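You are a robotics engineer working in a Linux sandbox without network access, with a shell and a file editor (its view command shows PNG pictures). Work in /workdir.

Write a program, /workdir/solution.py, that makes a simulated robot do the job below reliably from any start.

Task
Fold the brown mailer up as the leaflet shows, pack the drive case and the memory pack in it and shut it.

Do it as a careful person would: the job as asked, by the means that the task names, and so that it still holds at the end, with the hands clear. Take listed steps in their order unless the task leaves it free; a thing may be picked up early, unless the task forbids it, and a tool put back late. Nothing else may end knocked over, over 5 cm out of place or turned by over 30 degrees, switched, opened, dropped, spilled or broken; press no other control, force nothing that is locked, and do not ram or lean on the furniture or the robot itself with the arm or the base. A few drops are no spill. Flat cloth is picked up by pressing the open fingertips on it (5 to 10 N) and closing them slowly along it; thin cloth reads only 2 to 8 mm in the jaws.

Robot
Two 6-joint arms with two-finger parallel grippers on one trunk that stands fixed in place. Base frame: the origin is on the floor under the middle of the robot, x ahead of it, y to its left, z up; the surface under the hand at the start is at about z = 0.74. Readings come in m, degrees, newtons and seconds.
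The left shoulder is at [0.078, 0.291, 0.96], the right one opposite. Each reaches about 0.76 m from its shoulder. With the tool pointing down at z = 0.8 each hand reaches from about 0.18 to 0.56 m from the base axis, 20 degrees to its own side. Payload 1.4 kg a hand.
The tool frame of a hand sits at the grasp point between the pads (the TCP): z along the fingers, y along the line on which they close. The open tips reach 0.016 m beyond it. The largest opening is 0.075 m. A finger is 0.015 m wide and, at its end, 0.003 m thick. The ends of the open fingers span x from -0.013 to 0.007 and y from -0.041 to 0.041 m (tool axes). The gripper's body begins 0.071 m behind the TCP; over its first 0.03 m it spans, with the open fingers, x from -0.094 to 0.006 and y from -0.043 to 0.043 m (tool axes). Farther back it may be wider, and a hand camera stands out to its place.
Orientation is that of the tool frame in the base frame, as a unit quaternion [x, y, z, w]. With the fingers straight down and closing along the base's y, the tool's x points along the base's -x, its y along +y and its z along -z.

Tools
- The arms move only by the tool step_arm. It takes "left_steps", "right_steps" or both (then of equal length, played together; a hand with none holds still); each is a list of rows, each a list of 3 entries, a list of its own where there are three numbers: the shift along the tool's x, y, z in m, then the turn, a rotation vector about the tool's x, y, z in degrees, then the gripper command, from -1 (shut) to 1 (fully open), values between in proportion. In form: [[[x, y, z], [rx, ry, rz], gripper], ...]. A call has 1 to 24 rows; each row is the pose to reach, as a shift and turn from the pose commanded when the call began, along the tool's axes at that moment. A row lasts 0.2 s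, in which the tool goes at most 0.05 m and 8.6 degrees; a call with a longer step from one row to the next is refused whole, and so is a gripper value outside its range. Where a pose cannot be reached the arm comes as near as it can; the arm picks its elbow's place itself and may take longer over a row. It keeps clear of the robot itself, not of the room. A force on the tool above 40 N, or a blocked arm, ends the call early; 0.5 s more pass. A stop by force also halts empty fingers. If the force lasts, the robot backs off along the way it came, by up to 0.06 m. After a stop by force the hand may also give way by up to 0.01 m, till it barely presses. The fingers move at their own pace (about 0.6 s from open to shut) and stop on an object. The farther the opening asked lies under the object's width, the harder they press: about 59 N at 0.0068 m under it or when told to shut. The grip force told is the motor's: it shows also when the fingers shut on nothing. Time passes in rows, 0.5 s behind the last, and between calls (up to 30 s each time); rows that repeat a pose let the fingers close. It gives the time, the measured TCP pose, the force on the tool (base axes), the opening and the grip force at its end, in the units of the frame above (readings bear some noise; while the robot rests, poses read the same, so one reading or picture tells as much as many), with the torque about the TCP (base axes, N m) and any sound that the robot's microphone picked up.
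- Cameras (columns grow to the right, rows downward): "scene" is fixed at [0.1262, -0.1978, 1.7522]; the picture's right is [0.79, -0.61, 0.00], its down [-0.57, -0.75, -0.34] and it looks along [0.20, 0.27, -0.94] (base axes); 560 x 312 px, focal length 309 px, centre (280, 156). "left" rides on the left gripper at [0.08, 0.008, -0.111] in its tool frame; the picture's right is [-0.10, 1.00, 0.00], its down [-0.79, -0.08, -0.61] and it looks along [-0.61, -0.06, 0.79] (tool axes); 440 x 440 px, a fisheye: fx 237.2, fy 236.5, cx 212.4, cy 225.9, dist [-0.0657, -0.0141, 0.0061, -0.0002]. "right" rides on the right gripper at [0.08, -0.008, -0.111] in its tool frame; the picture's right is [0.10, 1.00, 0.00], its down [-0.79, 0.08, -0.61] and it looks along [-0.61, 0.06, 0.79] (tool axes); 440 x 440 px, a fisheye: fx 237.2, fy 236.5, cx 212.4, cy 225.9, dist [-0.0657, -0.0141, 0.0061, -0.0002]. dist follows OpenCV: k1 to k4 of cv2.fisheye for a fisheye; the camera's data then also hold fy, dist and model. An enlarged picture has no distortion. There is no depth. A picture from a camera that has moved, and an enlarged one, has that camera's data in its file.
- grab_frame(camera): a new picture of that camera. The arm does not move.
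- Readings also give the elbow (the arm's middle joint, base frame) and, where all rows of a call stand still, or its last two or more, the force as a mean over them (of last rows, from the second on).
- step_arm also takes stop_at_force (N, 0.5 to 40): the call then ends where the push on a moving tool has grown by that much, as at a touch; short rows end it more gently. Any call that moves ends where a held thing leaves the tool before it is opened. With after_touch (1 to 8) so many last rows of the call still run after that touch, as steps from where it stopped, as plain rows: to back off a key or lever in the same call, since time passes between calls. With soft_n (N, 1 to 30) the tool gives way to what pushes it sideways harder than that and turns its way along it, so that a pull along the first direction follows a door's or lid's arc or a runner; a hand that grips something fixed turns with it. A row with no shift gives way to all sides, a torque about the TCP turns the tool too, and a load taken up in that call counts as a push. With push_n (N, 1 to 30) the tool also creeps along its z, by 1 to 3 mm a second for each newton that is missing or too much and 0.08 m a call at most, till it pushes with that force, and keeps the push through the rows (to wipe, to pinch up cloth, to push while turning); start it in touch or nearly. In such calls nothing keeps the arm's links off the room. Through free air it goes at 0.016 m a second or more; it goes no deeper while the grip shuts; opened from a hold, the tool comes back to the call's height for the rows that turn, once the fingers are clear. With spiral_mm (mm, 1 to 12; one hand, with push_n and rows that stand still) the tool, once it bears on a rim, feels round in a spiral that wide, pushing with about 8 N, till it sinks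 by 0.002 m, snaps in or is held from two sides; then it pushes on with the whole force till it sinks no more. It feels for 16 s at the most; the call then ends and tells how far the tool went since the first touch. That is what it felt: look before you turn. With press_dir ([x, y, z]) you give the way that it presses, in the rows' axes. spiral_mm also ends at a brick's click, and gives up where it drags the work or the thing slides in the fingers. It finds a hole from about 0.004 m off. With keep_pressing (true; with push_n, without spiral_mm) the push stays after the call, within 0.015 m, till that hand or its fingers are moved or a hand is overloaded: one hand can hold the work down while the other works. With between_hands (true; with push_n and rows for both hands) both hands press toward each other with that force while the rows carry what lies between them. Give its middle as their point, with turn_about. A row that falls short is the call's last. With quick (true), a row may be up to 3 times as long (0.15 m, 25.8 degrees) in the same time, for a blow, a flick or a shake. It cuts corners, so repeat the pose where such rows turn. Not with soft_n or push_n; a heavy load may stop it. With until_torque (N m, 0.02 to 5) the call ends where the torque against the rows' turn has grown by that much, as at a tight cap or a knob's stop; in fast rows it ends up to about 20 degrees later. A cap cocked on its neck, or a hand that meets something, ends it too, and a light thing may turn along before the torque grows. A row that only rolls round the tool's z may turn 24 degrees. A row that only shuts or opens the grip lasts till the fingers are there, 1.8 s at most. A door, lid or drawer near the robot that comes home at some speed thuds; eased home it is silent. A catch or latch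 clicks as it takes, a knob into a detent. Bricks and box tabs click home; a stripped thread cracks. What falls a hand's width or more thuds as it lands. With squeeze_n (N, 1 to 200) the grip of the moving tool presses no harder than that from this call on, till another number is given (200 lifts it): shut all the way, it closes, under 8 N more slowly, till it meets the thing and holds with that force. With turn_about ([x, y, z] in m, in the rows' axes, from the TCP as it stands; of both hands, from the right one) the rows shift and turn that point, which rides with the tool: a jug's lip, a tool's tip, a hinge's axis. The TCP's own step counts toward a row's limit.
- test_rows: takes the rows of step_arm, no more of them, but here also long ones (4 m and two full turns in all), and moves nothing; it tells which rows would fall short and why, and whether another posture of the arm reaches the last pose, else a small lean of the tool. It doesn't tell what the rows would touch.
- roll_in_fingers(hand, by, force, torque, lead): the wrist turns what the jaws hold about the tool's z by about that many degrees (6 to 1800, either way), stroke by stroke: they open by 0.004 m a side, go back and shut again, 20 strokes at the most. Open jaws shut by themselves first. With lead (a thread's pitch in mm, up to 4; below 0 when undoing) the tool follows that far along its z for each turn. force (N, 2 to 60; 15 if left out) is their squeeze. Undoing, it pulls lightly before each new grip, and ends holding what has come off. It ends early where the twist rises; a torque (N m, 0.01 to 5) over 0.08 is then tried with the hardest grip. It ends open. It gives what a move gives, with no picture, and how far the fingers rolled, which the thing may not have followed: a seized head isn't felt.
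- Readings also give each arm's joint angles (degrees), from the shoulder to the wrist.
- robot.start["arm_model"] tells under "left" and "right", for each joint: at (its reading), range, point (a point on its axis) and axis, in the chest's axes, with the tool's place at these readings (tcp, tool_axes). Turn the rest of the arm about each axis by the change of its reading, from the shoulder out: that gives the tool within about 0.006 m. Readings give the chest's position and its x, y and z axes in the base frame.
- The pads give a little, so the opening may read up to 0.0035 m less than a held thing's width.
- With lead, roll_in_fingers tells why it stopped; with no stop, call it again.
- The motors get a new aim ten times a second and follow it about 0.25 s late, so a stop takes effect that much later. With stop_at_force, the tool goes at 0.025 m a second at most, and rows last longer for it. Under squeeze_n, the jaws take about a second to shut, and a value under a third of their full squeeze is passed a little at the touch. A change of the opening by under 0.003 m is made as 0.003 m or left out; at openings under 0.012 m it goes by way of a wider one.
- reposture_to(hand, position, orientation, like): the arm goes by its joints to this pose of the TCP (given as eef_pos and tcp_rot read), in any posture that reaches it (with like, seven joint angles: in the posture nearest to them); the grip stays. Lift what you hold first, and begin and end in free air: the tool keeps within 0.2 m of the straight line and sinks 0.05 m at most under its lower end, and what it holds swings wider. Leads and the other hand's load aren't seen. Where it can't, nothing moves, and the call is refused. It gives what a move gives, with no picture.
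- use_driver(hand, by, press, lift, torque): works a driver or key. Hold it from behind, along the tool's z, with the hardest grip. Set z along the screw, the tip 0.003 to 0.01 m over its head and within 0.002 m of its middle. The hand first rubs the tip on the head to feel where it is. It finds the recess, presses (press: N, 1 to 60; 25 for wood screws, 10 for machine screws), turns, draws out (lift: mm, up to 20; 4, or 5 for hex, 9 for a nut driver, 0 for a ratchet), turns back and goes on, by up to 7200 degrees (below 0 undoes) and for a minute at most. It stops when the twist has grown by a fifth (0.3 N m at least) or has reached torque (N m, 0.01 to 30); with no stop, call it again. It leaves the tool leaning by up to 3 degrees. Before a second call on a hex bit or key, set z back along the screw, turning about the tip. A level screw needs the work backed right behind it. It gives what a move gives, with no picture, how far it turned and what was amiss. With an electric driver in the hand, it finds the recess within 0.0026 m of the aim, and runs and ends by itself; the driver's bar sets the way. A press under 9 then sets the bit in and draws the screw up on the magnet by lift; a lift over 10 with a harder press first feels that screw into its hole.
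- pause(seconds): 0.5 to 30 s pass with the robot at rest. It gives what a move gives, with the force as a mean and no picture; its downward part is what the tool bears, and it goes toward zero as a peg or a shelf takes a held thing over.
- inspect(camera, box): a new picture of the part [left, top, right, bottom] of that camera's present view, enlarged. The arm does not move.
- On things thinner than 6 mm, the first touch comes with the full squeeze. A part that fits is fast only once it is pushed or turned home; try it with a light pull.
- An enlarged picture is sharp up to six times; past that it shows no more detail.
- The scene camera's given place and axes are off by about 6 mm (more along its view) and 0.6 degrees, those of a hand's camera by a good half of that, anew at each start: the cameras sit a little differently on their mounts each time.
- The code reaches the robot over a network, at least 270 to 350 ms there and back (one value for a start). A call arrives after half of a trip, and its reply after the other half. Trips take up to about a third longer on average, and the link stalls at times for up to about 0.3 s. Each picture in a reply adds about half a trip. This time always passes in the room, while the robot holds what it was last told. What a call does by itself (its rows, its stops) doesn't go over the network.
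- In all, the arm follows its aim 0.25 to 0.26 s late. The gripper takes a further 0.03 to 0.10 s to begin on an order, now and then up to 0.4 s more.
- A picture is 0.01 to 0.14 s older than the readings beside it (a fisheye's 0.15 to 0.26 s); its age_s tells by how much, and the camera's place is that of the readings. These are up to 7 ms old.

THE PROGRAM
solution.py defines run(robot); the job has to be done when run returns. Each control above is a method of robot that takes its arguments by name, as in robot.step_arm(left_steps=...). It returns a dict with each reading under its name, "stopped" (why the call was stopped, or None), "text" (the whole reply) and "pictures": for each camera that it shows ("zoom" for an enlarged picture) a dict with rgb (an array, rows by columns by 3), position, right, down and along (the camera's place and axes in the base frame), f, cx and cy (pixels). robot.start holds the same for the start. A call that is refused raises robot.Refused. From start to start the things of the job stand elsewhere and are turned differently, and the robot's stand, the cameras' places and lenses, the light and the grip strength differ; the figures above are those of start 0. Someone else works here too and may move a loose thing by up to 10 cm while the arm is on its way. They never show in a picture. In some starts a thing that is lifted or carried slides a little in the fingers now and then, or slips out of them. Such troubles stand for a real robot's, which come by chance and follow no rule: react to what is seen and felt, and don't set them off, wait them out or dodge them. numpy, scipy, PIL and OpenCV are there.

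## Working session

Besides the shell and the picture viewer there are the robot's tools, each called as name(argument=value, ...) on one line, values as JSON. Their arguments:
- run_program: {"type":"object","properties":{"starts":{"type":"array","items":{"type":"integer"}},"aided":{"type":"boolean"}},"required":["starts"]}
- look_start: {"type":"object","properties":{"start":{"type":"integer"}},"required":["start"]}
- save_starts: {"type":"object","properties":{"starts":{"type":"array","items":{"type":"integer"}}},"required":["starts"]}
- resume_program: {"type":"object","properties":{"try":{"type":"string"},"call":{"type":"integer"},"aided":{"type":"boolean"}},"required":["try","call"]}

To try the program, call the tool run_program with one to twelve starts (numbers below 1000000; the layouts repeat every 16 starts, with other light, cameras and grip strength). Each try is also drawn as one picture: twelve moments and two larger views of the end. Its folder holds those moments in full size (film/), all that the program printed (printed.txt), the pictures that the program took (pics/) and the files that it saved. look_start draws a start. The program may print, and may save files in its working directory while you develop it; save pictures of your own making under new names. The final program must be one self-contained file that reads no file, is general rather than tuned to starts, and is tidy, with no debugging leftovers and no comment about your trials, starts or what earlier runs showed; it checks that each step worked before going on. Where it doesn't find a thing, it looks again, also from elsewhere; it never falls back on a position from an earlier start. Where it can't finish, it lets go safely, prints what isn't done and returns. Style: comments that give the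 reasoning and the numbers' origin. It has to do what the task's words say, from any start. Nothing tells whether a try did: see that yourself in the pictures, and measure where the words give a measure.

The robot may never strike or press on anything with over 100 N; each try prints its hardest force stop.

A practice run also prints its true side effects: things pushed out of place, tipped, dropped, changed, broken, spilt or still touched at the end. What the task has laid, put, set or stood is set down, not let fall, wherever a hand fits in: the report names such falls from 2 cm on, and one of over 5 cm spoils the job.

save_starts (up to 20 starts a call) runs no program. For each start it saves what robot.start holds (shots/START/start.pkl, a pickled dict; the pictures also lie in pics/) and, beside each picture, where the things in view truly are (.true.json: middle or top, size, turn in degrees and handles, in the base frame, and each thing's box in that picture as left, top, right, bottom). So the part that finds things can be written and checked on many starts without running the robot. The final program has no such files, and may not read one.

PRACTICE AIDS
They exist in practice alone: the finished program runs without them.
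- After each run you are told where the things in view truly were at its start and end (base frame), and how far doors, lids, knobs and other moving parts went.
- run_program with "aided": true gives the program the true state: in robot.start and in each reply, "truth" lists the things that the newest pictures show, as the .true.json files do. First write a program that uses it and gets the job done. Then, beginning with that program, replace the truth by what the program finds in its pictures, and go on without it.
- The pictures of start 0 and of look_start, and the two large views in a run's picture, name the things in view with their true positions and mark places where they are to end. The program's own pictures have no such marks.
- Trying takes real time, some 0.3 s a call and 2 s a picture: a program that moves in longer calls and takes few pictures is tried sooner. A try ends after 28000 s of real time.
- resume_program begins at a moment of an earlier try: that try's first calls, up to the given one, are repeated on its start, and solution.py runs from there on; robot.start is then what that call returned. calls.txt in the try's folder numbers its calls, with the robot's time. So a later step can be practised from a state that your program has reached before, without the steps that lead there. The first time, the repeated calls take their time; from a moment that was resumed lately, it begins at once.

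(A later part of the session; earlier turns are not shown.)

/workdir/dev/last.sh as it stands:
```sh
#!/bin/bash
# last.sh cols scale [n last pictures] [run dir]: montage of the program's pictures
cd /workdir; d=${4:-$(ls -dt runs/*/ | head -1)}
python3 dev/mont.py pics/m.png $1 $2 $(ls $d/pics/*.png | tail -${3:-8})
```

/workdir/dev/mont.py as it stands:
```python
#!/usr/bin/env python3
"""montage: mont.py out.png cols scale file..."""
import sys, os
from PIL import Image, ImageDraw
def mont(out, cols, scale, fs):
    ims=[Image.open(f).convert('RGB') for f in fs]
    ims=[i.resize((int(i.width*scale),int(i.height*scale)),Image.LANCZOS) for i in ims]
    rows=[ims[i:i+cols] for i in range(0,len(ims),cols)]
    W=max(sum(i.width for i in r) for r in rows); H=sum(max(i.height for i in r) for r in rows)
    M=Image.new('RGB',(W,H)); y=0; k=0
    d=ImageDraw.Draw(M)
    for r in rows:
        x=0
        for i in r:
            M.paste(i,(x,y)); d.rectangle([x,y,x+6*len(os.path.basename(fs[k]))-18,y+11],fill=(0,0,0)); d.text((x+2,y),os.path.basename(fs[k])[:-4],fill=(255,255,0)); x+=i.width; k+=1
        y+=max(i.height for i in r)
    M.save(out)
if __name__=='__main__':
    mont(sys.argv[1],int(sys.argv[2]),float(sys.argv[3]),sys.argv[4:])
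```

resume_program(try="016_start3", call=31, aided=true)

```text
start 3: the program ran to its end; ended at 87 s after 13 calls; force stops 0; side effects: mailer is still touched; picture: runs/018_start3/film.png
truly, at the start (base frame, m): brown mailer middle [0.383, -0.011, 0.741], turned -83.0 degrees; drive case middle [0.408, 0.301, 0.748], turned -161.0 degrees; brown mailer inside top [0.387, -0.011, 0.743], turned -83.0 degrees; memory pack middle [0.384, -0.375, 0.748], turned -52.0 degrees; brown mailer right inner wall middle [0.408, -0.201, 0.741], turned to 0.0 degrees (shut 90.0, open 0.0); brown mailer right wall top middle [0.404, -0.168, 0.741], turned to 0.0 degrees (shut 90.0, open 0.0); brown mailer right front ear middle [0.316, -0.135, 0.741], turned to -0.0 degrees (shut 90.0, open 0.0); brown mailer right outer wall middle [0.4, -0.134, 0.741], turned to -0.0 degrees (shut 90.0, open 0.0); brown mailer left front ear middle [0.286, 0.091, 0.741], turned to -0.0 degrees (shut 90.0, open 0.0); brown mailer right back ear middle [0.481, -0.113, 0.741], turned to 0.0 degrees (shut 90.0, open 0.0); brown mailer left outer wall middle [0.367, 0.112, 0.741], turned to -0.0 degrees (shut 90.0, open 0.0); brown mailer left wall top middle [0.363, 0.145, 0.741], turned to 0.0 degrees (shut 90.0, open 0.0); brown mailer left inner wall middle [0.358, 0.178, 0.741], turned to 0.0 degrees (shut 90.0, open 0.0); brown mailer front wall middle [0.3, -0.022, 0.741], turned to 0.0 degrees (shut 90.0, open 0.0); brown mailer back wall middle [0.467, 0.0, 0.741], turned to -0.0 degrees (shut 90.0, open 0.0); brown mailer left back ear middle [0.451, 0.112, 0.741], turned to 0.0 degrees (shut 90.0, open 0.0)
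truly, at the end (base frame, m): brown mailer middle [0.381, -0.014, 0.741], turned -107.0 degrees; drive case middle [0.408, 0.301, 0.748], turned -161.0 degrees; brown mailer inside top [0.385, -0.015, 0.743], turned -107.0 degrees; memory pack middle [0.384, -0.375, 0.748], turned -52.0 degrees; brown mailer right back ear middle [0.427, -0.147, 0.741], turned to -0.0 degrees (shut 90.0, open 0.0); brown mailer front wall middle [0.3, 0.011, 0.742], turned to 0.1 degrees (shut 90.0, open 0.0); brown mailer right outer wall middle [0.345, -0.132, 0.742], turned to 0.0 degrees (shut 90.0, open 0.0); brown mailer right wall top middle [0.335, -0.165, 0.742], turned to -0.0 degrees (shut 90.0, open 0.0); brown mailer right inner wall middle [0.325, -0.197, 0.742], turned to 0.0 degrees (shut 90.0, open 0.0); brown mailer left front ear middle [0.334, 0.119, 0.742], turned to 0.0 degrees (shut 90.0, open 0.0); brown mailer left outer wall middle [0.417, 0.105, 0.742], turned to 0.1 degrees (shut 90.0, open 0.0); brown mailer back wall middle [0.462, -0.038, 0.741], turned to -0.0 degrees (shut 90.0, open 0.0); brown mailer right lid wing middle [0.511, -0.162, 0.742], turned to 0.0 degrees (shut 90.0, open 0.0); brown mailer right front ear middle [0.268, -0.098, 0.742], turned to 0.0 degrees (shut 90.0, open 0.0); brown mailer left wall top middle [0.427, 0.137, 0.742], turned to -0.0 degrees (shut 90.0, open 0.0); brown mailer left back ear middle [0.493, 0.071, 0.742], turned to 0.0 degrees (shut 90.0, open 0.0)
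truly, parts that move: brown mailer right inner wall turns from 90 (shut) to 0 (open) degrees: 0 at the start, 0 to 0 on the way, 0 at the end; brown mailer right wall top turns from 90 (shut) to 0 (open) degrees: 0 at the start, 0 to 0 on the way, -0 at the end; brown mailer right front ear turns from 90 (shut) to 0 (open) degrees: -0 at the start, -0 to -0 on the way, 0 at the end; brown mailer right outer wall turns from 90 (shut) to 0 (open) degrees: -0 at the start, -0 to -0 on the way, 0 at the end; brown mailer left front ear turns from 90 (shut) to 0 (open) degrees: -0 at the start, -0 to -0 on the way, 0 at the end; brown mailer right back ear turns from 90 (shut) to 0 (open) degrees: 0 at the start, 0 to 0.1 on the way, -0 at the end; brown mailer left outer wall turns from 90 (shut) to 0 (open) degrees: -0 at the start, -0 to 0.1 on the way, 0.1 at the end; brown mailer left wall top turns from 90 (shut) to 0 (open) degrees: 0 at the start, 0 to 0 on the way, -0 at the end
   hold [-37.6  12.8  -2.9] [ 0.7 -0.8 20.1] [385 -14 741 y-14 t0] 
   down [ 117.4 -102.    -1.7] [1.  1.8 4. ] [385 -14 741 y-14 t0] 
(array([374.9, -12.5, -13.3]), 217) [375.2 -12.8 -13.5]
   at [ 115.4 -101.4   -1.5] [1.  0.1 0. ] [385 -14 741 y-14 t0] 
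   2 [ 111.4 -102.6   -1.9] [3.2 1.4 1.3] [385 -14 741 y-14 t0] 
   4 [ 110.4 -102.2   -1.9] [5.  2.5 2. ] [385 -14 741 y-14 t0] 
   6 [ 109.4 -102.3   -2.3] [5.  2.2 0.5] [385 -14 741 y-14 t0] 
   2 [ 100.4 -109.7    0.6] [ 5.4  0.7 -1.3] [381 -14 741 y-17 t0] 
   4 [  81.  -110.1    2.6] [2.2 1.1 0. ] [381 -14 741 y-17 t0] 
   6 [  75.  -112.     2.6] [ 1.5  0.4 -0.9] [381 -14 741 y-17 t0] 
   10 [  71.2 -113.3    3.5] [ 1.3  1.3 -1.3] [381 -14 741 y-17 t0]
```

```bash
cd /workdir; dev/last.sh 3 0.7 3
```

```text
(no output)
```

View /workdir/pics/m.png

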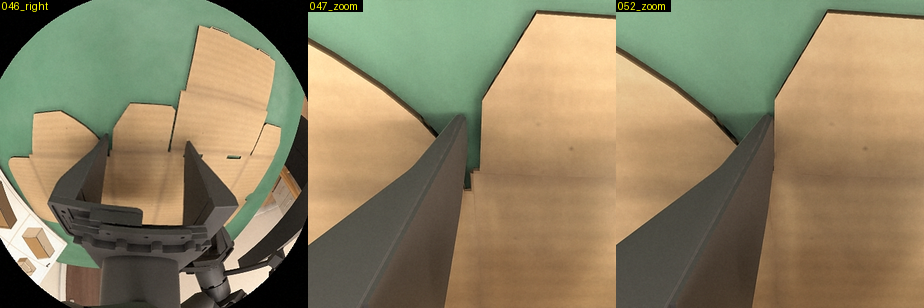

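```bash
cd /workdir && ls dev dev/src runs && wc -l dev/src/*
```

```text
dev:
build.sh
cal.pkl
cal1.py
cal2.py
cal3.py
cal4.py
cal5.py
clear.py
devutil.py
e1.py
e2.py
e3.py
e4.py
e5.py
e6.py
e7.py
e8.py
e9.py
edges.py
fit0.py
geo.py
last.sh
lib0.py
mont.py
off.py
outl.py
p1.py
rect1.py
rect2.py
src
tip0.py
tip1.py

dev/src:
10_geom.py
20_arm.py
30_view.py
40_mailer.py
50_rig.py
60_calib.py
70_fold.py

runs:
002_start12
003_start7
004_start12
005_start0
005_start12
005_start4
005_start7
006_start3
007_start1
008_start3
009_start3
010_start3
011_start3
012_start3
013_start3
014_start3
015_start3
016_start3
017_start3
018_start3
  104 dev/src/10_geom.py
  146 dev/src/20_arm.py
   90 dev/src/30_view.py
  183 dev/src/40_mailer.py
  109 dev/src/50_rig.py
   54 dev/src/60_calib.py
   56 dev/src/70_fold.py
  742 total
```

```bash
cd /workdir && cat dev/src/10_geom.py dev/src/20_arm.py dev/src/30_view.py
```

```text
import cv2
import numpy as np
from scipy.ndimage import map_coordinates
from scipy.spatial.transform import Rotation

# Lengths are in mm throughout; metres appear only where the robot is spoken to.
TABLE = 740.0
X, Y, Z = np.eye(3)


class Failed(Exception):
    """A step could not be made to work."""


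# ------------------------------------------------------------------ geometry

def unit(v):
    v = np.asarray(v, float)
    return v / np.linalg.norm(v, axis=-1, keepdims=True)


def cross(a, b):
    """np.cross without its overhead, which would dominate the arm's kinematics."""
    return a[..., [1, 2, 0]] * b[..., [2, 0, 1]] - a[..., [2, 0, 1]] * b[..., [1, 2, 0]]


def spin(v):
    """Rotation matrix of a rotation vector (radians)."""
    a = np.sqrt(v @ v)
    if a < 1e-12:
        return np.eye(3)
    x, y, z = v / a
    k = np.array([[0, -z, y], [z, 0, -x], [-y, x, 0]])
    return np.eye(3) + np.sin(a) * k + (1 - np.cos(a)) * k @ k


def rot(axis, deg):
    return spin(unit(axis) * np.radians(deg))


def rotvec(R):
    v = np.array([R[2, 1] - R[1, 2], R[0, 2] - R[2, 0], R[1, 0] - R[0, 1]]) / 2
    s, c = np.sqrt(v @ v), (np.trace(R) - 1) / 2
    if c < -0.9:
        return Rotation.from_matrix(R).as_rotvec()
    return v if s < 1e-9 else v * np.arctan2(s, c) / s


def pose(p=(0, 0, 0), R=None):
    T = np.eye(4)
    T[:3, 3] = p
    if R is not None:
        T[:3, :3] = R
    return T


def twist(d):
    """Pose from a shift and a rotation vector."""
    return pose(d[:3], spin(d[3:]))


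def inv(T):
    return pose(-T[:3, :3].T @ T[:3, 3], T[:3, :3].T)


def apply(T, P):
    return np.asarray(P, float) @ T[:3, :3].T + T[:3, 3]


def gap(A, B):
    """Shift and rotation vector, in the outer frame's axes, that take pose A to pose B."""
    return np.r_[B[:3, 3] - A[:3, 3], rotvec(B[:3, :3] @ A[:3, :3].T)]


def blend(A, B, f):
    d = gap(A, B) * f
    return pose(A[:3, 3] + d[:3], spin(d[3:]) @ A[:3, :3])


def apart(A, B):
    """Distance (mm) and angle (degrees) between two poses."""
    d = gap(A, B)
    return np.linalg.norm(d[:3]), np.degrees(np.linalg.norm(d[3:]))


def on_table(x, y, yaw):
    return pose((x, y, TABLE), rot(Z, yaw))


def wrap(deg, period=360):
    return (deg + period / 2) % period - period / 2


def along_edges(chains, step):
    """Evenly spaced points on polylines, with the direction of the line at each."""
    points, ways = [], []
    for chain in chains:
        for a, b in zip(np.array(chain[:-1], float), np.array(chain[1:], float)):
            n = max(1, int(np.linalg.norm(b - a) / step))
            points += [a + (b - a) * (i + 0.5) / n for i in range(n)]
            ways += [unit(b - a)] * n
    return np.array(points), np.array(ways)


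# ------------------------------------------------------------------ the arms

DEG = np.pi / 180
JOINTS = [0, 1, 3, 4, 5, 6]      # the third of the seven listed joints does not exist


class Arm:
    """One arm: the kinematics that its readings follow, and where it truly is.

    The readings come from the motors. The true hand differs from them by what `error` holds:
    the place of the arm's foot (6), the joints' zeros (6), the camera's seat on the hand (6),
    the joints' sag per N m of weight (6) and their play (6). It is fitted anew at each start.
    """
    FOOT, ZERO, SEAT, SAG, PLAY = (slice(6 * i, 6 * i + 6) for i in range(5))
    # Usual values and spreads of the errors; the seat's are those given for the hand cameras.
    USUAL = np.r_[0, 0, 0, 0, -.7 * DEG, np.zeros(13), np.array([0, .06, .05, .4, .4, 0]) * DEG,
                  np.array([.16, .05, .01, .11, .09, .08]) * DEG]
    SPREAD = np.r_[[12] * 3, np.array([.2, .5, .2, .8, .8, .8, 2.5, 2.5, 2.5]) * DEG,
                   [3.5] * 3, [.3 * DEG] * 3, np.array([.001, .02, .03, .1, .15, .001]) * DEG,
                   [.025 * DEG] * 6]
    # A moving joint trails its command by its friction over its stiffness.
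    FRICTION = np.array([.24, .76, .56, .40, .44, .44]) * DEG
    STIFFNESS = np.array([80, 80, 80, 10, 10, 10])                   # N m / rad

    def __init__(self, name, start):
        self.name, self.side = name, 1 if name == "left" else -1
        model, chest = start["arm_model"][name], np.array(start["chest position"])
        self.home = np.radians(model["at"])[JOINTS]
        self.low, self.high = np.radians(model["range"])[JOINTS].T
        self.points = (np.array(model["point"])[JOINTS] + chest) * 1000
        self.axes = unit(np.array(model["axis"])[JOINTS])
        self.tool = pose((model["tcp"] + chest) * 1000,
                         Rotation.from_matrix(np.array(model["tool_axes"]).T).as_matrix())
        self.mount = inv(self.tool) @ stated_pose(start["pictures"][name])
        self.error = self.USUAL.copy()
        self.q = self.home.copy()           # motor angles as last read
        self.aim = self.home.copy()         # motor angles wanted at the end of the last move
        self.sent = self.home.copy()        # motor angles commanded to get there
        self.way = np.zeros(6)              # the way each joint last went
        self.goal = self.tool.copy()        # true pose wanted at the end of the last move
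        self.load = np.zeros(3)             # force (N) with which the hand is meant to press
        self.grip, self.opening = 1.0, start[name + "_opening"] * 1000

    def chain(self, q):
        """Tool pose, joint points and joint axes of the ideal arm."""
        R, t, points, axes = np.eye(3), np.zeros(3), np.empty((6, 3)), np.empty((6, 3))
        for i in range(6):
            points[i], axes[i] = R @ self.points[i] + t, R @ self.axes[i]
            R = R @ spin(self.axes[i] * (q[i] - self.home[i]))
            t = points[i] - R @ self.points[i]
        return pose(t, R) @ self.tool, points, axes

    def jacobian(self, q):
        T, points, axes = self.chain(q)
        return T, np.vstack([cross(axes, T[:3, 3] - points).T, axes.T])

    def weight_torques(self, q):
        """N m on each joint from point masses (kg) for upper arm, forearm, wrist and hand."""
        T, points, axes = self.chain(q)
        masses = (((points[1] + points[2]) / 2, 1.2, 2), ((points[2] + points[3]) / 2, 0.9, 3),
                  (points[4], 0.45, 4), (apply(T, (-40, 0, -110)), 0.9, 6))
        torque = np.zeros(6)
        for at, kg, n in masses:
            torque[:n] -= 9.81e-3 * kg * cross(axes[:n], at - points[:n])[:, 2]
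        return torque

    def bend(self, q, way, error, torque=None):
        """How far the links are from the motors' angles."""
        torque = self.weight_torques(q) if torque is None else torque
        # Play is taken up behind the motion in the big joints, by the hand's weight in the wrist.
        slack = np.r_[-way[:3], np.tanh(torque[3:] / 0.05)]
        return error[self.ZERO] + error[self.SAG] * torque + error[self.PLAY] * slack

    @staticmethod
    def foot(error):
        middle = pose((400, 0, TABLE))      # turned about the work, so shifts and turns decouple
        return middle @ twist(error[Arm.FOOT]) @ inv(middle)

    def true_pose(self, q=None, way=None, error=None, torque=None):
        q, way = self.q if q is None else q, self.way if way is None else way
        error = self.error if error is None else error
        return self.foot(error) @ self.chain(q + self.bend(q, way, error, torque))[0]

    def camera_seat(self, error=None):
        return self.mount @ twist((self.error if error is None else error)[self.SEAT])

    def ideal_angles(self, T, q, margin=0.0):
        """Angles near q that put the ideal arm at T, and by how much (about mm) it misses."""
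        weight = np.array([1, 1, 1, 200, 200, 200])
        for _ in range(40):
            now, J = self.jacobian(q)
            miss, J = gap(now, T) * weight, J * weight[:, None]
            step = np.linalg.solve(J.T @ J + 20 * np.eye(6), J.T @ miss)
            new = np.clip(q + step * min(1, 0.35 / (np.abs(step).max() + 1e-12)),
                          self.low + margin, self.high - margin)
            done, q = np.abs(new - q).max() < 2e-5, new
            if done:
                break
        return q, np.linalg.norm(miss)

    def angles_for(self, T, q, way=None):
        """Motor angles near q that truly put the hand at T, and the miss."""
        way = self.way if way is None else way
        links, miss = self.ideal_angles(inv(self.foot(self.error)) @ T, q, -0.2)
        q = links - self.bend(links, way, self.error)
        inside = np.clip(q, self.low + DEG, self.high - DEG)
        return inside, miss + 200 * np.abs(inside - q).max()

    def read(self, reply):
        """Motor angles from the rounded joint and pose readings together."""
        q = np.radians(reply[self.name + "_joint angles"])[JOINTS]
        T = pose(np.array(reply[self.name + "_eef_pos"]) * 1000,
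                 Rotation.from_quat(reply[self.name + "_tcp_rot"]).as_matrix())
        now, J = self.jacobian(q)
        weight = 1 / np.array([.15, .15, .15, 6e-4, 6e-4, 6e-4])
        J = J * weight[:, None]
        self.q = q + np.linalg.solve(J.T @ J + np.eye(6) / (.03 * DEG) ** 2,
                                     J.T @ (gap(now, T) * weight))
        self.opening = reply[self.name + "_opening"] * 1000
        self.force = np.array(reply[self.name + "_ft_force"])

    def command_for(self, T, load):
        """Motor command that brings the hand to T next, pressing with `load` (N) at the tips.

        Each joint is led by its friction in the way it has to go, so that it does not trail.
        """
        q, miss = self.angles_for(T, self.aim)
        turn = q - self.aim
        way = np.where(np.abs(turn) > 0.04 * DEG, np.sign(turn), self.way)
        q = q + self.error[self.PLAY] * np.r_[(way - self.way)[:3], 0, 0, 0]
        self.aim, self.way, self.goal, self.load = q, way, T, np.asarray(load, float)
        return q + 0.85 * self.FRICTION * way + self.give(q, self.load), miss

    def tip(self):
        return apply(self.true_pose(), (0, 0, TIP))

    def tip_error(self):
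        return self.tip() - apply(self.goal, (0, 0, TIP))

    def give(self, q, load):
        """Turn of the soft joints under a force at the fingertips."""
        T, points, axes = self.chain(q)
        lever = cross(axes, apply(T, (0, 0, TIP)) - points) / 1000
        return lever @ load / self.STIFFNESS


# ------------------------------------------------------------------ pictures

TIP = 16.0      # the fingertips end this far beyond the tool's origin


def stated_pose(picture):
    axes = np.array([picture["right"], picture["down"], picture["along"]], float).T
    return pose(np.array(picture["position"]) * 1000, Rotation.from_matrix(axes).as_matrix())


class View:
    """A picture with its lens and the best known pose of its camera."""

    def __init__(self, picture, camera=None):
        self.lens, self.rgb = picture, np.asarray(picture["rgb"])
        self.camera = stated_pose(picture) if camera is None else camera
        smooth = cv2.GaussianBlur(self.rgb.astype(np.float32), (0, 0), 0.6)
        self.light = smooth.sum(2)
        self.red = smooth[..., 0] - smooth[..., 1]      # above zero on card, below on the mat

    def project(self, P, camera=None):
        lens = self.lens
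        x, y, z = apply(inv(self.camera if camera is None else camera), np.atleast_2d(P)).T
        if "dist" in lens:
            r, k = np.hypot(x, y), lens["dist"]
            a = np.arctan2(r, z)
            a2 = a * a
            s = a * (1 + a2 * (k[0] + a2 * (k[1] + a2 * (k[2] + a2 * k[3])))) / (r + 1e-9)
        else:
            s = 1 / np.maximum(z, 1e-3)
        return np.c_[lens["cx"] + lens["f"] * x * s, lens["cy"] + lens.get("fy", lens["f"]) * y * s]

    @staticmethod
    def sample(image, uv):
        """Values at picture coordinates, in which a pixel's middle is at 0.5."""
        return map_coordinates(image, [uv[..., 1] - .5, uv[..., 0] - .5], order=1, cval=0)

    def across(self, P, way, out, camera=None):
        """Where edge points appear, and the normal of the edge there on the side of `out`."""
        uv = self.project(P, camera)
        t = self.project(P + way, camera) - uv
        n = unit(np.c_[t[:, 1], -t[:, 0]] + 1e-9)
        return uv, n * np.sign(((self.project(P + out, camera) - uv) * n).sum(1))[:, None]


def strongest_step(profile, allowed, offsets, least):
    """Place of the steepest allowed fall in each profile, sampled every half pixel."""
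    fall = profile[:, 4:-8] - profile[:, 8:-4]
    offsets = offsets[6:-6]
    score = np.where(allowed, fall, 0) * (1 - 0.3 * (offsets / offsets[-1]) ** 2)
    rows, k = np.arange(len(fall)), score.argmax(1)
    found = (score[rows, k] > least) & (k > 0) & (k < len(offsets) - 1)
    k = np.clip(k, 1, len(offsets) - 2)
    a, b, c = fall[rows, k - 1], fall[rows, k], fall[rows, k + 1]
    return offsets[k] + 0.5 * np.clip((a - c) / np.minimum(2 * (a - 2 * b + c), -1e-6), -1, 1), found


def card_edges(view, uv, n, reach):
    """How far along n from uv brown card gives way to green mat, and where it does at all."""
    offsets = np.arange(-reach - 3, reach + 3.01, 0.5)
    at = uv[:, None] + offsets[None, :, None] * n[:, None]
    red = view.sample(view.red, at)
    hue = red / (view.sample(view.light, at) + 60)
    return strongest_step(red, (hue[:, :-12] > 0.02) & (hue[:, 12:] < -0.025), offsets, 10)


def finger_edges(view, uv, n, reach):
    """The same for a dark finger against anything lighter."""
    offsets = np.arange(-reach - 3, reach + 3.01, 0.5)
    light = view.sample(view.light, uv[:, None] + offsets[None, :, None] * n[:, None])
    return strongest_step(-light, light[:, :-12] < 0.75 * light[:, 12:], offsets, 25)


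def solve_robust(residual, x, steps, pull, scale, rounds=4):
    """Gauss-Newton that lets residuals far over `scale` go.

    `pull` is the prior as (mean, spread). Returns the solution, its information matrix and
    the residuals.
    """
    mean, spread = pull
    for _ in range(rounds):
        r = residual(x)
        J = np.array([(residual(x + d) - r) / d.sum() for d in np.diag(steps)]).T
        weighted = J / (scale ** 2 + r ** 2)[:, None]
        info = weighted.T @ J
        x = x - np.linalg.solve(info + np.diag(spread ** -2.0),
                                weighted.T @ r + (x - mean) / spread ** 2)
    return x, info, residual(x)
```

```bash
cd /workdir && cat dev/src/40_mailer.py dev/src/50_rig.py dev/src/60_calib.py dev/src/70_fold.py
```

```text
# ------------------------------------------------------------------ the mailer

# The mailer's frame lies under the middle of its floor: x toward the lid, y to the left, z up.
# Sizes were measured on rectified pictures of the flat blank.
THICK = 2.8


def mirrored(half):
    return half + [(x, -y) for x, y in reversed(half)]


def make_panels():
    """name: (parent, a point of the crease, the crease's axis, outline in the flat blank)."""
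    ear = [(57.3, 90), (57.3, 135.8), (61.2, 139.8), (97, 139.8), (111.2, 114.8), (112.7, 90)]
    panels = {
        "floor": (None, None, None, mirrored([(-54, 93), (54, 93)])),
        "front": ("floor", (-54, 0), Y, mirrored(
            [(-104, 1), (-105.5, 5.5), (-109.5, 9.5), (-115, 11), (-115, 90.2), (-54, 90.2)])),
        "back": ("floor", (54, 0), -Y, mirrored([(54, 90.2), (115.2, 90.2)])),
        "lid": ("back", (115.2, 0), -Y, mirrored([(115.2, 82.3), (219.5, 82.3)])),
        "flap": ("lid", (219.5, 0), -Y, mirrored(
            [(219.5, 77.3), (252, 77.3), (260, 75.7), (267.6, 70.5), (272, 63.3), (273.7, 55.5)])),
    }
    for s in (1, -1):
        for name, parent, y, outline in (
                ("front ear", "front", 90, [(-x, y) for x, y in reversed(ear)]),
                ("back ear", "back", 90, ear),
                ("outer", "floor", 93, [(-55.4, 93), (-55.4, 154.4), (55.4, 154.4), (55.4, 93)]),
                ("top", ("outer", s), 154.2, [(-51.3, 154.2), (-51, 161), (51, 161), (51.3, 154.2)]),
                ("inner", ("top", s), 161, [(-51, 161), (-48.2, 219.8), (48.2, 219.8), (51, 161)]),
                ("wing", "lid", 82, [(118, 82), (119, 90.5), (123, 99.6), (128.4, 107.4),
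                                     (136.9, 116.1), (148.6, 125.4), (162, 133.7), (194.3, 133.7),
                                     (212.7, 82)])):
            panels[name, s] = (parent, (0, s * y), s * X, [(x, s * y) for x, y in outline[::s]])
    return panels


PANELS = make_panels()


class Mailer:
    """Where the mailer lies and how far each crease is folded (degrees; 90 in the shut box)."""

    def __init__(self, place):
        self.place = np.array(place, float)         # x, y, and the turn about z in degrees
        self.fold = {name: 0.0 for name in PANELS if name != "floor"}

    @property
    def frame(self):
        return on_table(*self.place)

    def hand(self, side, at, heading, lean=0.0, toward=0.0, point=(0, 0, TIP)):
        """As hand(), in the mailer's frame and with the tool's `point` at `at`.

        The figures are those for the left side; on the right (side -1) all is mirrored.
        """
        T = hand(np.multiply(at, (1, side, 1)), side * heading, lean, side * toward)
        return self.frame @ T @ pose(TIP * Z - np.multiply(point, (1, side, 1)))

    def panel_poses(self, changes=None, frame=None):
        """For each panel, the pose that takes points of the flat blank to where they are now."""
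        fold = {**self.fold, **(changes or {})}
        poses = {"floor": self.frame if frame is None else frame}
        for name, (parent, at, axis, _) in PANELS.items():
            if parent:
                R, at = spin(axis * fold[name] * DEG), np.r_[at, THICK / 2]
                poses[name] = poses[parent] @ pose(at - R @ at, R)
        return poses


def rim_samples(step=4.0):
    """Points on the flat blank's rim, the way the rim runs there, and its outward normal."""
    solids = [np.float32(p[3]) for p in PANELS.values()]
    points, ways = along_edges([p[3] + p[3][:1] for p in PANELS.values()], step)
    out = np.c_[-ways[:, 1], ways[:, 0]]
    free = [all(cv2.pointPolygonTest(s, tuple(p + n * d), False) < 0 for s in solids for d in (1, 4))
            for p, n in zip(points, out)]
    return tuple(np.c_[a[free], np.zeros(sum(free))] for a in (points, ways, out))


RIM = rim_samples()
POSE_STEPS = np.r_[[1e-2] * 3, [1e-4] * 3]


def rim_targets(view, camera, reach):
    """Rim points of the flat blank, seen from `camera` in its frame, and the edges found."""
    P, way, out = RIM
    turned_away = ((camera[:3, 3] - P) * out).sum(1) < 0    # then the upper corner is the outline
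    P = P + np.outer(turned_away * THICK, Z)
    uv, n = view.across(P, way, out, camera)
    shift, found = card_edges(view, uv, n, reach)
    return P[found], n[found], ((uv * n).sum(1) + shift)[found]


def camera_from_blank(view, camera, reaches=(24, 16, 10, 6, 4, 3, 3)):
    """The camera's pose in the flat blank's frame, its information matrix, and the fit's count."""
    info, count = np.zeros((6, 6)), 0
    for reach in reaches:
        P, n, target = rim_targets(view, camera, reach)
        if len(P) < 30:
            return camera, info, 0
        x, info, r = solve_robust(
            lambda x: (view.project(P, camera @ twist(x)) * n).sum(1) - target, np.zeros(6),
            POSE_STEPS, (np.zeros(6), np.r_[[8] * 3, [4 * DEG] * 3]), max(0.5, reach / 6), 3)
        camera, count = camera @ twist(x), int((np.abs(r) < 0.7).sum())
    return camera, info, count


def finger_outline():
    """Points on the outline of the open fingers, as the hand's own camera sees it (tool frame)."""
    lines = (((6.1, 2.45, 13), (6.1, 6.35, -9), 6, Y), ((6.1, 8.65, -16), (6.1, 20.8, -45), 6, Y),
             ((-13.1, 0, 9), (-35.9, 0, -25), 10, -Y), ((6.1, 0.8, 15.5), (6.1, 1.2, 15.5), 3, Z))
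    rows = [(p * (1, s, 1), unit(np.subtract(b, a)) * (1, s, 1), out * (1, s, 1))
            for s in (1, -1) for a, b, n, out in lines for p in np.linspace(a, b, n) + 38.1 * Y]
    return tuple(np.array(column) for column in zip(*rows))


def seat_from_fingers(arm, views):
    """The camera's seat error from pictures of the wide open fingers, with its information."""
    P, way, out = finger_outline()
    x, prior = np.zeros(6), (np.zeros(6), Arm.SPREAD[Arm.SEAT])
    for reach in (12, 6, 3, 2, 2):
        uv, n = views[0].across(P, way, out, arm.mount @ twist(x))
        shifts = np.ma.array([np.ma.array(shift, mask=~found) for shift, found in
                              (finger_edges(view, uv, n, reach) for view in views)])
        shift = np.ma.median(shifts, 0)
        ok, target = ~np.ma.getmaskarray(shift), (uv * n).sum(1) + shift.filled(0)
        x, info, _ = solve_robust(
            lambda x: ((views[0].project(P, arm.mount @ twist(x)) * n).sum(1) - target)[ok],
            x, POSE_STEPS, prior, max(0.4, reach / 6))
    return x, info


def whitener(info, floor):
    """Matrix that scales a 6-vector by its uncertainty: that of `info`, plus `floor`."""
    cover = np.linalg.inv(info + np.diag(1e-4 / floor ** 2)) + np.diag(floor ** 2)
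    return np.linalg.cholesky(np.linalg.inv(cover)).T


def fit_arms(arms, sights, seats, place, place_spread):
    """Fit both arms' errors and the blank's place to sights of the flat blank.

    A sight is (arm, motor angles, ways, camera pose in the blank's frame, information).
    """
    size = len(Arm.USUAL)
    floor = np.r_[[.3] * 3, [.06 * DEG] * 3]        # what the model of the arm leaves unexplained
    rows = [(arm, q, way, arm.weight_torques(q), inv(camera), whitener(info, floor))
            for arm, q, way, camera, info in sights]

    def residual(x):
        errors = {arm: x[3 + i * size:3 + (i + 1) * size] for i, arm in enumerate(arms)}
        to_blank, r = inv(on_table(*x[:3])), []
        for arm, q, way, torque, from_seen, white in rows:
            e = errors[arm]
            D = from_seen @ to_blank @ arm.true_pose(q, way, e, torque) @ arm.camera_seat(e)
            r.append(white @ gap(np.eye(4), D))
        for arm, (seat, info) in seats.items():
            r.append(whitener(info, floor / 3) @ (errors[arm][Arm.SEAT] - seat))
        return np.concatenate(r) / 3        # so that the robust fit lets go from 3 sigma on

    spread = np.r_[place_spread, np.tile(Arm.SPREAD, len(arms))]
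    prior = np.r_[place, np.tile(Arm.USUAL, len(arms))], 3 * spread
    x = np.concatenate([place] + [arm.error for arm in arms])
    for scale in (30, 4, 1):
        x, _, r = solve_robust(lambda x: residual(x) / scale, x, spread / 100,
                               (prior[0], prior[1] * scale), 1, 1 if scale > 1 else 2)
    for i, arm in enumerate(arms):
        arm.error = x[3 + i * size:3 + (i + 1) * size]
    return x[:3], 3 * r


def place_flat(views, place, reaches=(14, 8, 4, 3)):
    """The flat blank's place from calibrated views, and how many rim points bear it out."""
    place = np.array(place, float)
    for reach in reaches:
        seen = [(v, *rim_targets(v, inv(on_table(*place)) @ v.camera, reach)) for v in views]
        place, _, r = solve_robust(
            lambda x: np.concatenate([(v.project(apply(on_table(*x), P)) * n).sum(1) - target
                                      for v, P, n, target in seen]),
            place, np.full(3, 1e-2), (place, np.array([20, 20, 10.])), max(0.7, reach / 5), 3)
    return place, int((np.abs(r) < 1.5).sum())


# ------------------------------------------------------------------ moving

DOWN = np.diag([-1.0, 1.0, -1.0])       # fingers straight down, camera toward the robot
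NO_LOAD = np.zeros(3)


def stroke(A, B, speed, turn=6.0):
    """Poses on the straight way from A to B, `speed` mm or `turn` degrees from row to row."""
    mm, deg = apart(A, B)
    n = max(1, int(np.ceil(max(mm / speed, deg / turn))))
    return [blend(A, B, (i + 1) / n) for i in range(n)]


class Rig:
    """Both arms, moved by true poses, and the cameras."""

    def __init__(self, robot):
        self.robot = robot
        self.left, self.right = self.arms = [Arm(n, robot.start) for n in ("left", "right")]
        self.reply = robot.start

    def send(self, commands, **options):
        """Play motor commands, {arm: [(angles, grip), ...]}, as rows; the shorter list waits."""
        length = max(len(c) for c in commands.values())
        rows = {arm: [(arm.chain(q)[0], q, grip) for q, grip in c + c[-1:] * (length - len(c))]
                for arm, c in commands.items()}
        fine = {arm: [] for arm in rows}
        last = {arm: arm.chain(arm.sent)[0] for arm in rows}
        for i in range(length):         # split what exceeds the limit of 50 mm and 8.6 degrees
            n = max(len(stroke(last[arm], r[i][0], 48, 8.3)) for arm, r in rows.items())
            for arm, r in rows.items():
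                fine[arm] += [(blend(last[arm], r[i][0], (k + 1) / n), *r[i][1:]) for k in range(n)]
                last[arm] = r[i][0]
        for first in range(0, len(fine[arm]), 24):
            steps = {}
            for arm, r in fine.items():
                origin, part = inv(arm.chain(arm.sent)[0]), r[first:first + 24]
                steps[arm.name + "_steps"] = [
                    [(D[:3, 3] / 1000).tolist(), np.degrees(rotvec(D[:3, :3])).tolist(), float(grip)]
                    for D, grip in ((origin @ T, grip) for T, _, grip in part)]
                arm.sent = arm.ideal_angles(part[-1][0], part[-1][1], -0.2)[0]
            self.take(self.robot.step_arm(**steps, **options))
            if self.reply["stopped"]:
                print("stopped:", self.reply["stopped"])
                for arm in fine:        # a stop leaves the measured pose as the commanded one
                    arm.sent, arm.aim, arm.goal = arm.q.copy(), arm.q.copy(), arm.true_pose()
                return False
        return True

    def take(self, reply):
        self.reply = reply
        for arm in self.arms:
            arm.read(reply)

    def move(self, paths, **options):
        """Take each arm through its waypoints: poses, or (pose, load) or (pose, load, grip)."""
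        commands = {}
        for arm, path in paths.items():
            commands[arm] = []
            for point in path:
                T, load, arm.grip = (*point, arm.grip)[:3] if isinstance(point, tuple) \
                    else (point, NO_LOAD, arm.grip)
                q, miss = arm.command_for(T, load)
                if miss > 3:
                    print("out of reach", arm.name, round(miss), T[:3, 3].round(), np.degrees(q).round())
                commands[arm].append((np.clip(q, arm.low, arm.high), arm.grip))
        return self.send(commands, **options)

    def settle(self, *arms, within=0.8):
        """In free air: nudge the joints that stuck short of their aim."""
        for _ in range(3):
            commands = {}
            for arm in arms:
                if np.linalg.norm(arm.tip_error()) > within:
                    short = arm.aim - arm.q
                    way = np.where(np.abs(short) > 0.05 * DEG, np.sign(short), 0)
                    q = np.where(way == 0, arm.sent, np.where(
                        way == arm.way, arm.sent + short, arm.aim + 0.8 * arm.FRICTION * way))
                    arm.way = np.where(way == 0, arm.way, way)
                    arm.aim = arm.angles_for(arm.goal, arm.aim)[0]
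                    commands[arm] = [(q, arm.grip)]
            if not commands:
                return
            self.send(commands)

    def swing(self, arm, T, speed=35):
        """Poses from the arm's present goal to T: the tips go straight, the joints turn evenly."""
        goal = arm.angles_for(T, arm.aim)[0]
        ends = [apply(P, TIP * Z) for P in (arm.goal, T)]

        def at(f):
            R = arm.true_pose(arm.aim + (goal - arm.aim) * f)[:3, :3]
            return pose(ends[0] + (ends[1] - ends[0]) * f - TIP * R[:, 2], R)

        way = [at(f) for f in np.linspace(0, 1, 9)]
        n = max(1, int(np.ceil(8 * max(max(mm / speed, deg / 7.5)
                                       for mm, deg in map(apart, way, way[1:])))))
        return [at((i + 1) / n) for i in range(n - 1)] + [T]

    def look(self, arm):
        """A picture from a hand's camera, with the calibrated pose of that camera."""
        self.seen = self.robot.grab_frame(camera=arm.name)
        view = View(self.seen["pictures"][arm.name])
        view.q = arm.ideal_angles(view.camera @ inv(arm.mount), arm.q, -0.2)[0]
        view.way = np.tanh((arm.sent - view.q) / 0.002)
        view.camera = arm.true_pose(view.q, view.way) @ arm.camera_seat()
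        return view


# ------------------------------------------------------------------ calibration

def hand(tip, heading, lean=0.0, toward=0.0):
    """Tool pose with the fingertips at `tip`.

    The camera looks toward `heading` (degrees about z); the fingers point down, and by `lean`
    degrees toward the direction `toward`.
    """
    R = rot(rot(Z, toward) @ -Y, lean) @ rot(Z, heading) @ DOWN
    return pose(np.asarray(tip, float) - TIP * R[:, 2], R)


def park(rig, *arms):
    rig.move({arm: rig.swing(arm, hand((280, 430 * arm.side, 960), 0)) for arm in arms})


def calibrate(rig, place):
    """Picture the flat blank from several postures of each arm and fit the arms' errors."""
    sights, seats = [], {}
    middle = apply(on_table(*place), (60, 0, 0))
    park(rig, *rig.arms)
    for arm in rig.arms:
        s, views = arm.side, []
        # (x, y from the blank's middle, height, heading, lean, toward), as for the left arm
        for dx, dy, z, heading, lean, toward in (
                (-90, 120, 130, -50, 0, 0), (-120, 20, 70, -10, 25, 0), (-60, 150, 60, -110, 35, -90),
                (20, 100, 90, -150, 10, -120), (-20, 30, 70, -70, 20, -30), (-130, -40, 70, 30, 30, -40),
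                (-80, 80, 100, 10, 20, -100)):
            T = hand(middle + (dx, s * dy, z), s * heading, lean, s * toward)
            if arm.angles_for(T, arm.aim)[1] > 1:
                print("skip", arm.name, dx, dy)
                continue
            rig.move({arm: rig.swing(arm, T) + [T]})
            view = rig.look(arm)
            guess = inv(on_table(*place)) @ view.camera
            tries = [(0, 0)] if views else [(0, 0), (4, 0), (-4, 0), (0, 4), (0, -4)]
            camera, info, count = max(
                (camera_from_blank(view, guess @ twist(np.array([0, 0, 0, a, b, 0]) * DEG))
                 for a, b in tries), key=lambda fit: fit[2])
            print(arm.name, count, gap(guess, camera)[:3])
            if count > 100:
                views.append(view)
                sights.append((arm, view.q, view.way, camera, info))
                if len(views) == 1:
                    place = fit_arms(rig.arms, sights, seats, place, np.array([8, 8, 1.]))[0]
        seats[arm] = seat_from_fingers(arm, views)
        park(rig, arm)
    place, r = fit_arms(rig.arms, sights, seats, place, np.array([8, 8, 1.]))
    print("calibration", place, r.reshape(-1, 6).std(0))
    for arm in rig.arms:
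        arm.goal = arm.true_pose(arm.aim)
    return place




# ------------------------------------------------------------------ ways of handling the card

OPEN, SHUT = 1.0, -1.0
PAD = np.array([0, 38.1, TIP])      # the end of a pad of the open hand


def shifted(T, d):
    return pose(d) @ T


def come_down(rig, arm, T, force, grip, above=30):
    """Bring the fingertips down to T from above and press there."""
    arm.grip, over = grip, shifted(T, above * Z)
    rig.move({arm: rig.swing(arm, over) + [over] + stroke(over, T, 7) 
              + [(T, -f * force * Z) for f in (0.4, 0.8, 1)]})


def rise(rig, arm, by=40):
    rig.move({arm: [arm.goal] + stroke(arm.goal, shifted(arm.goal, by * Z), 20)})


def drag(rig, box, goal, spots):
    """Slide the blank to the place `goal` under a fingertip of each hand, set on `spots`."""
    move = np.r_[goal[:2] - box.place[:2], wrap(goal[2] - box.place[2])]
    n = int(max(np.linalg.norm(move[:2]) / 8, abs(move[2]) / 2.5)) + 1
    overs, paths = {}, {}
    for arm, spot in spots.items():
        tips = [apply(on_table(*(box.place + move * i / n)), np.r_[spot, THICK]) for i in range(n + 1)]
        poses = [hand(tip, -20 * arm.side, 20, -45 * arm.side) for tip in tips]
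        over, arm.grip = shifted(poses[0], 30 * Z), SHUT
        overs[arm] = rig.swing(arm, over)
        paths[arm] = stroke(over, poses[0], 7) + [(poses[0], -6 * Z)] * 2
        paths[arm] += [(T, 3 * unit(b - a + 1e-9) - 6 * Z) for T, a, b in zip(poses[1:], tips, tips[1:])]
        paths[arm] += [paths[arm][-1], (poses[-1], -3 * Z), poses[-1]] + stroke(poses[-1], shifted(poses[-1], 40 * Z), 20)
    rig.move(overs)
    rig.move(paths)
    box.place = np.array(goal, float)


def lift_edge(rig, arm, T, hinge, axis, contact, top, force=7.0):
    """Raise a flat panel by the friction of one pad on its edge.

    At T the pad touches the edge at `contact`; the crease runs along `axis` through `hinge`.
    """
    spoke = contact - hinge
    spoke = (spoke - (spoke @ axis) * axis) * (1, 1, 0)
    out = unit(spoke)
    come_down(rig, arm, shifted(T, 6 * out), 2.5, OPEN)
    path = [(t, -2.5 * Z) for t in stroke(arm.goal, T, 3)]
    path += [(T, -2.5 * Z - f * out) for f in np.linspace(1, force, 5)]
    for a in np.arange(4, top + 1, 4):
        R = rot(axis, a)
        path.append((shifted(T, R @ spoke - spoke), R @ (1.5 * Z - force * out)))
    rig.move({arm: path})
```

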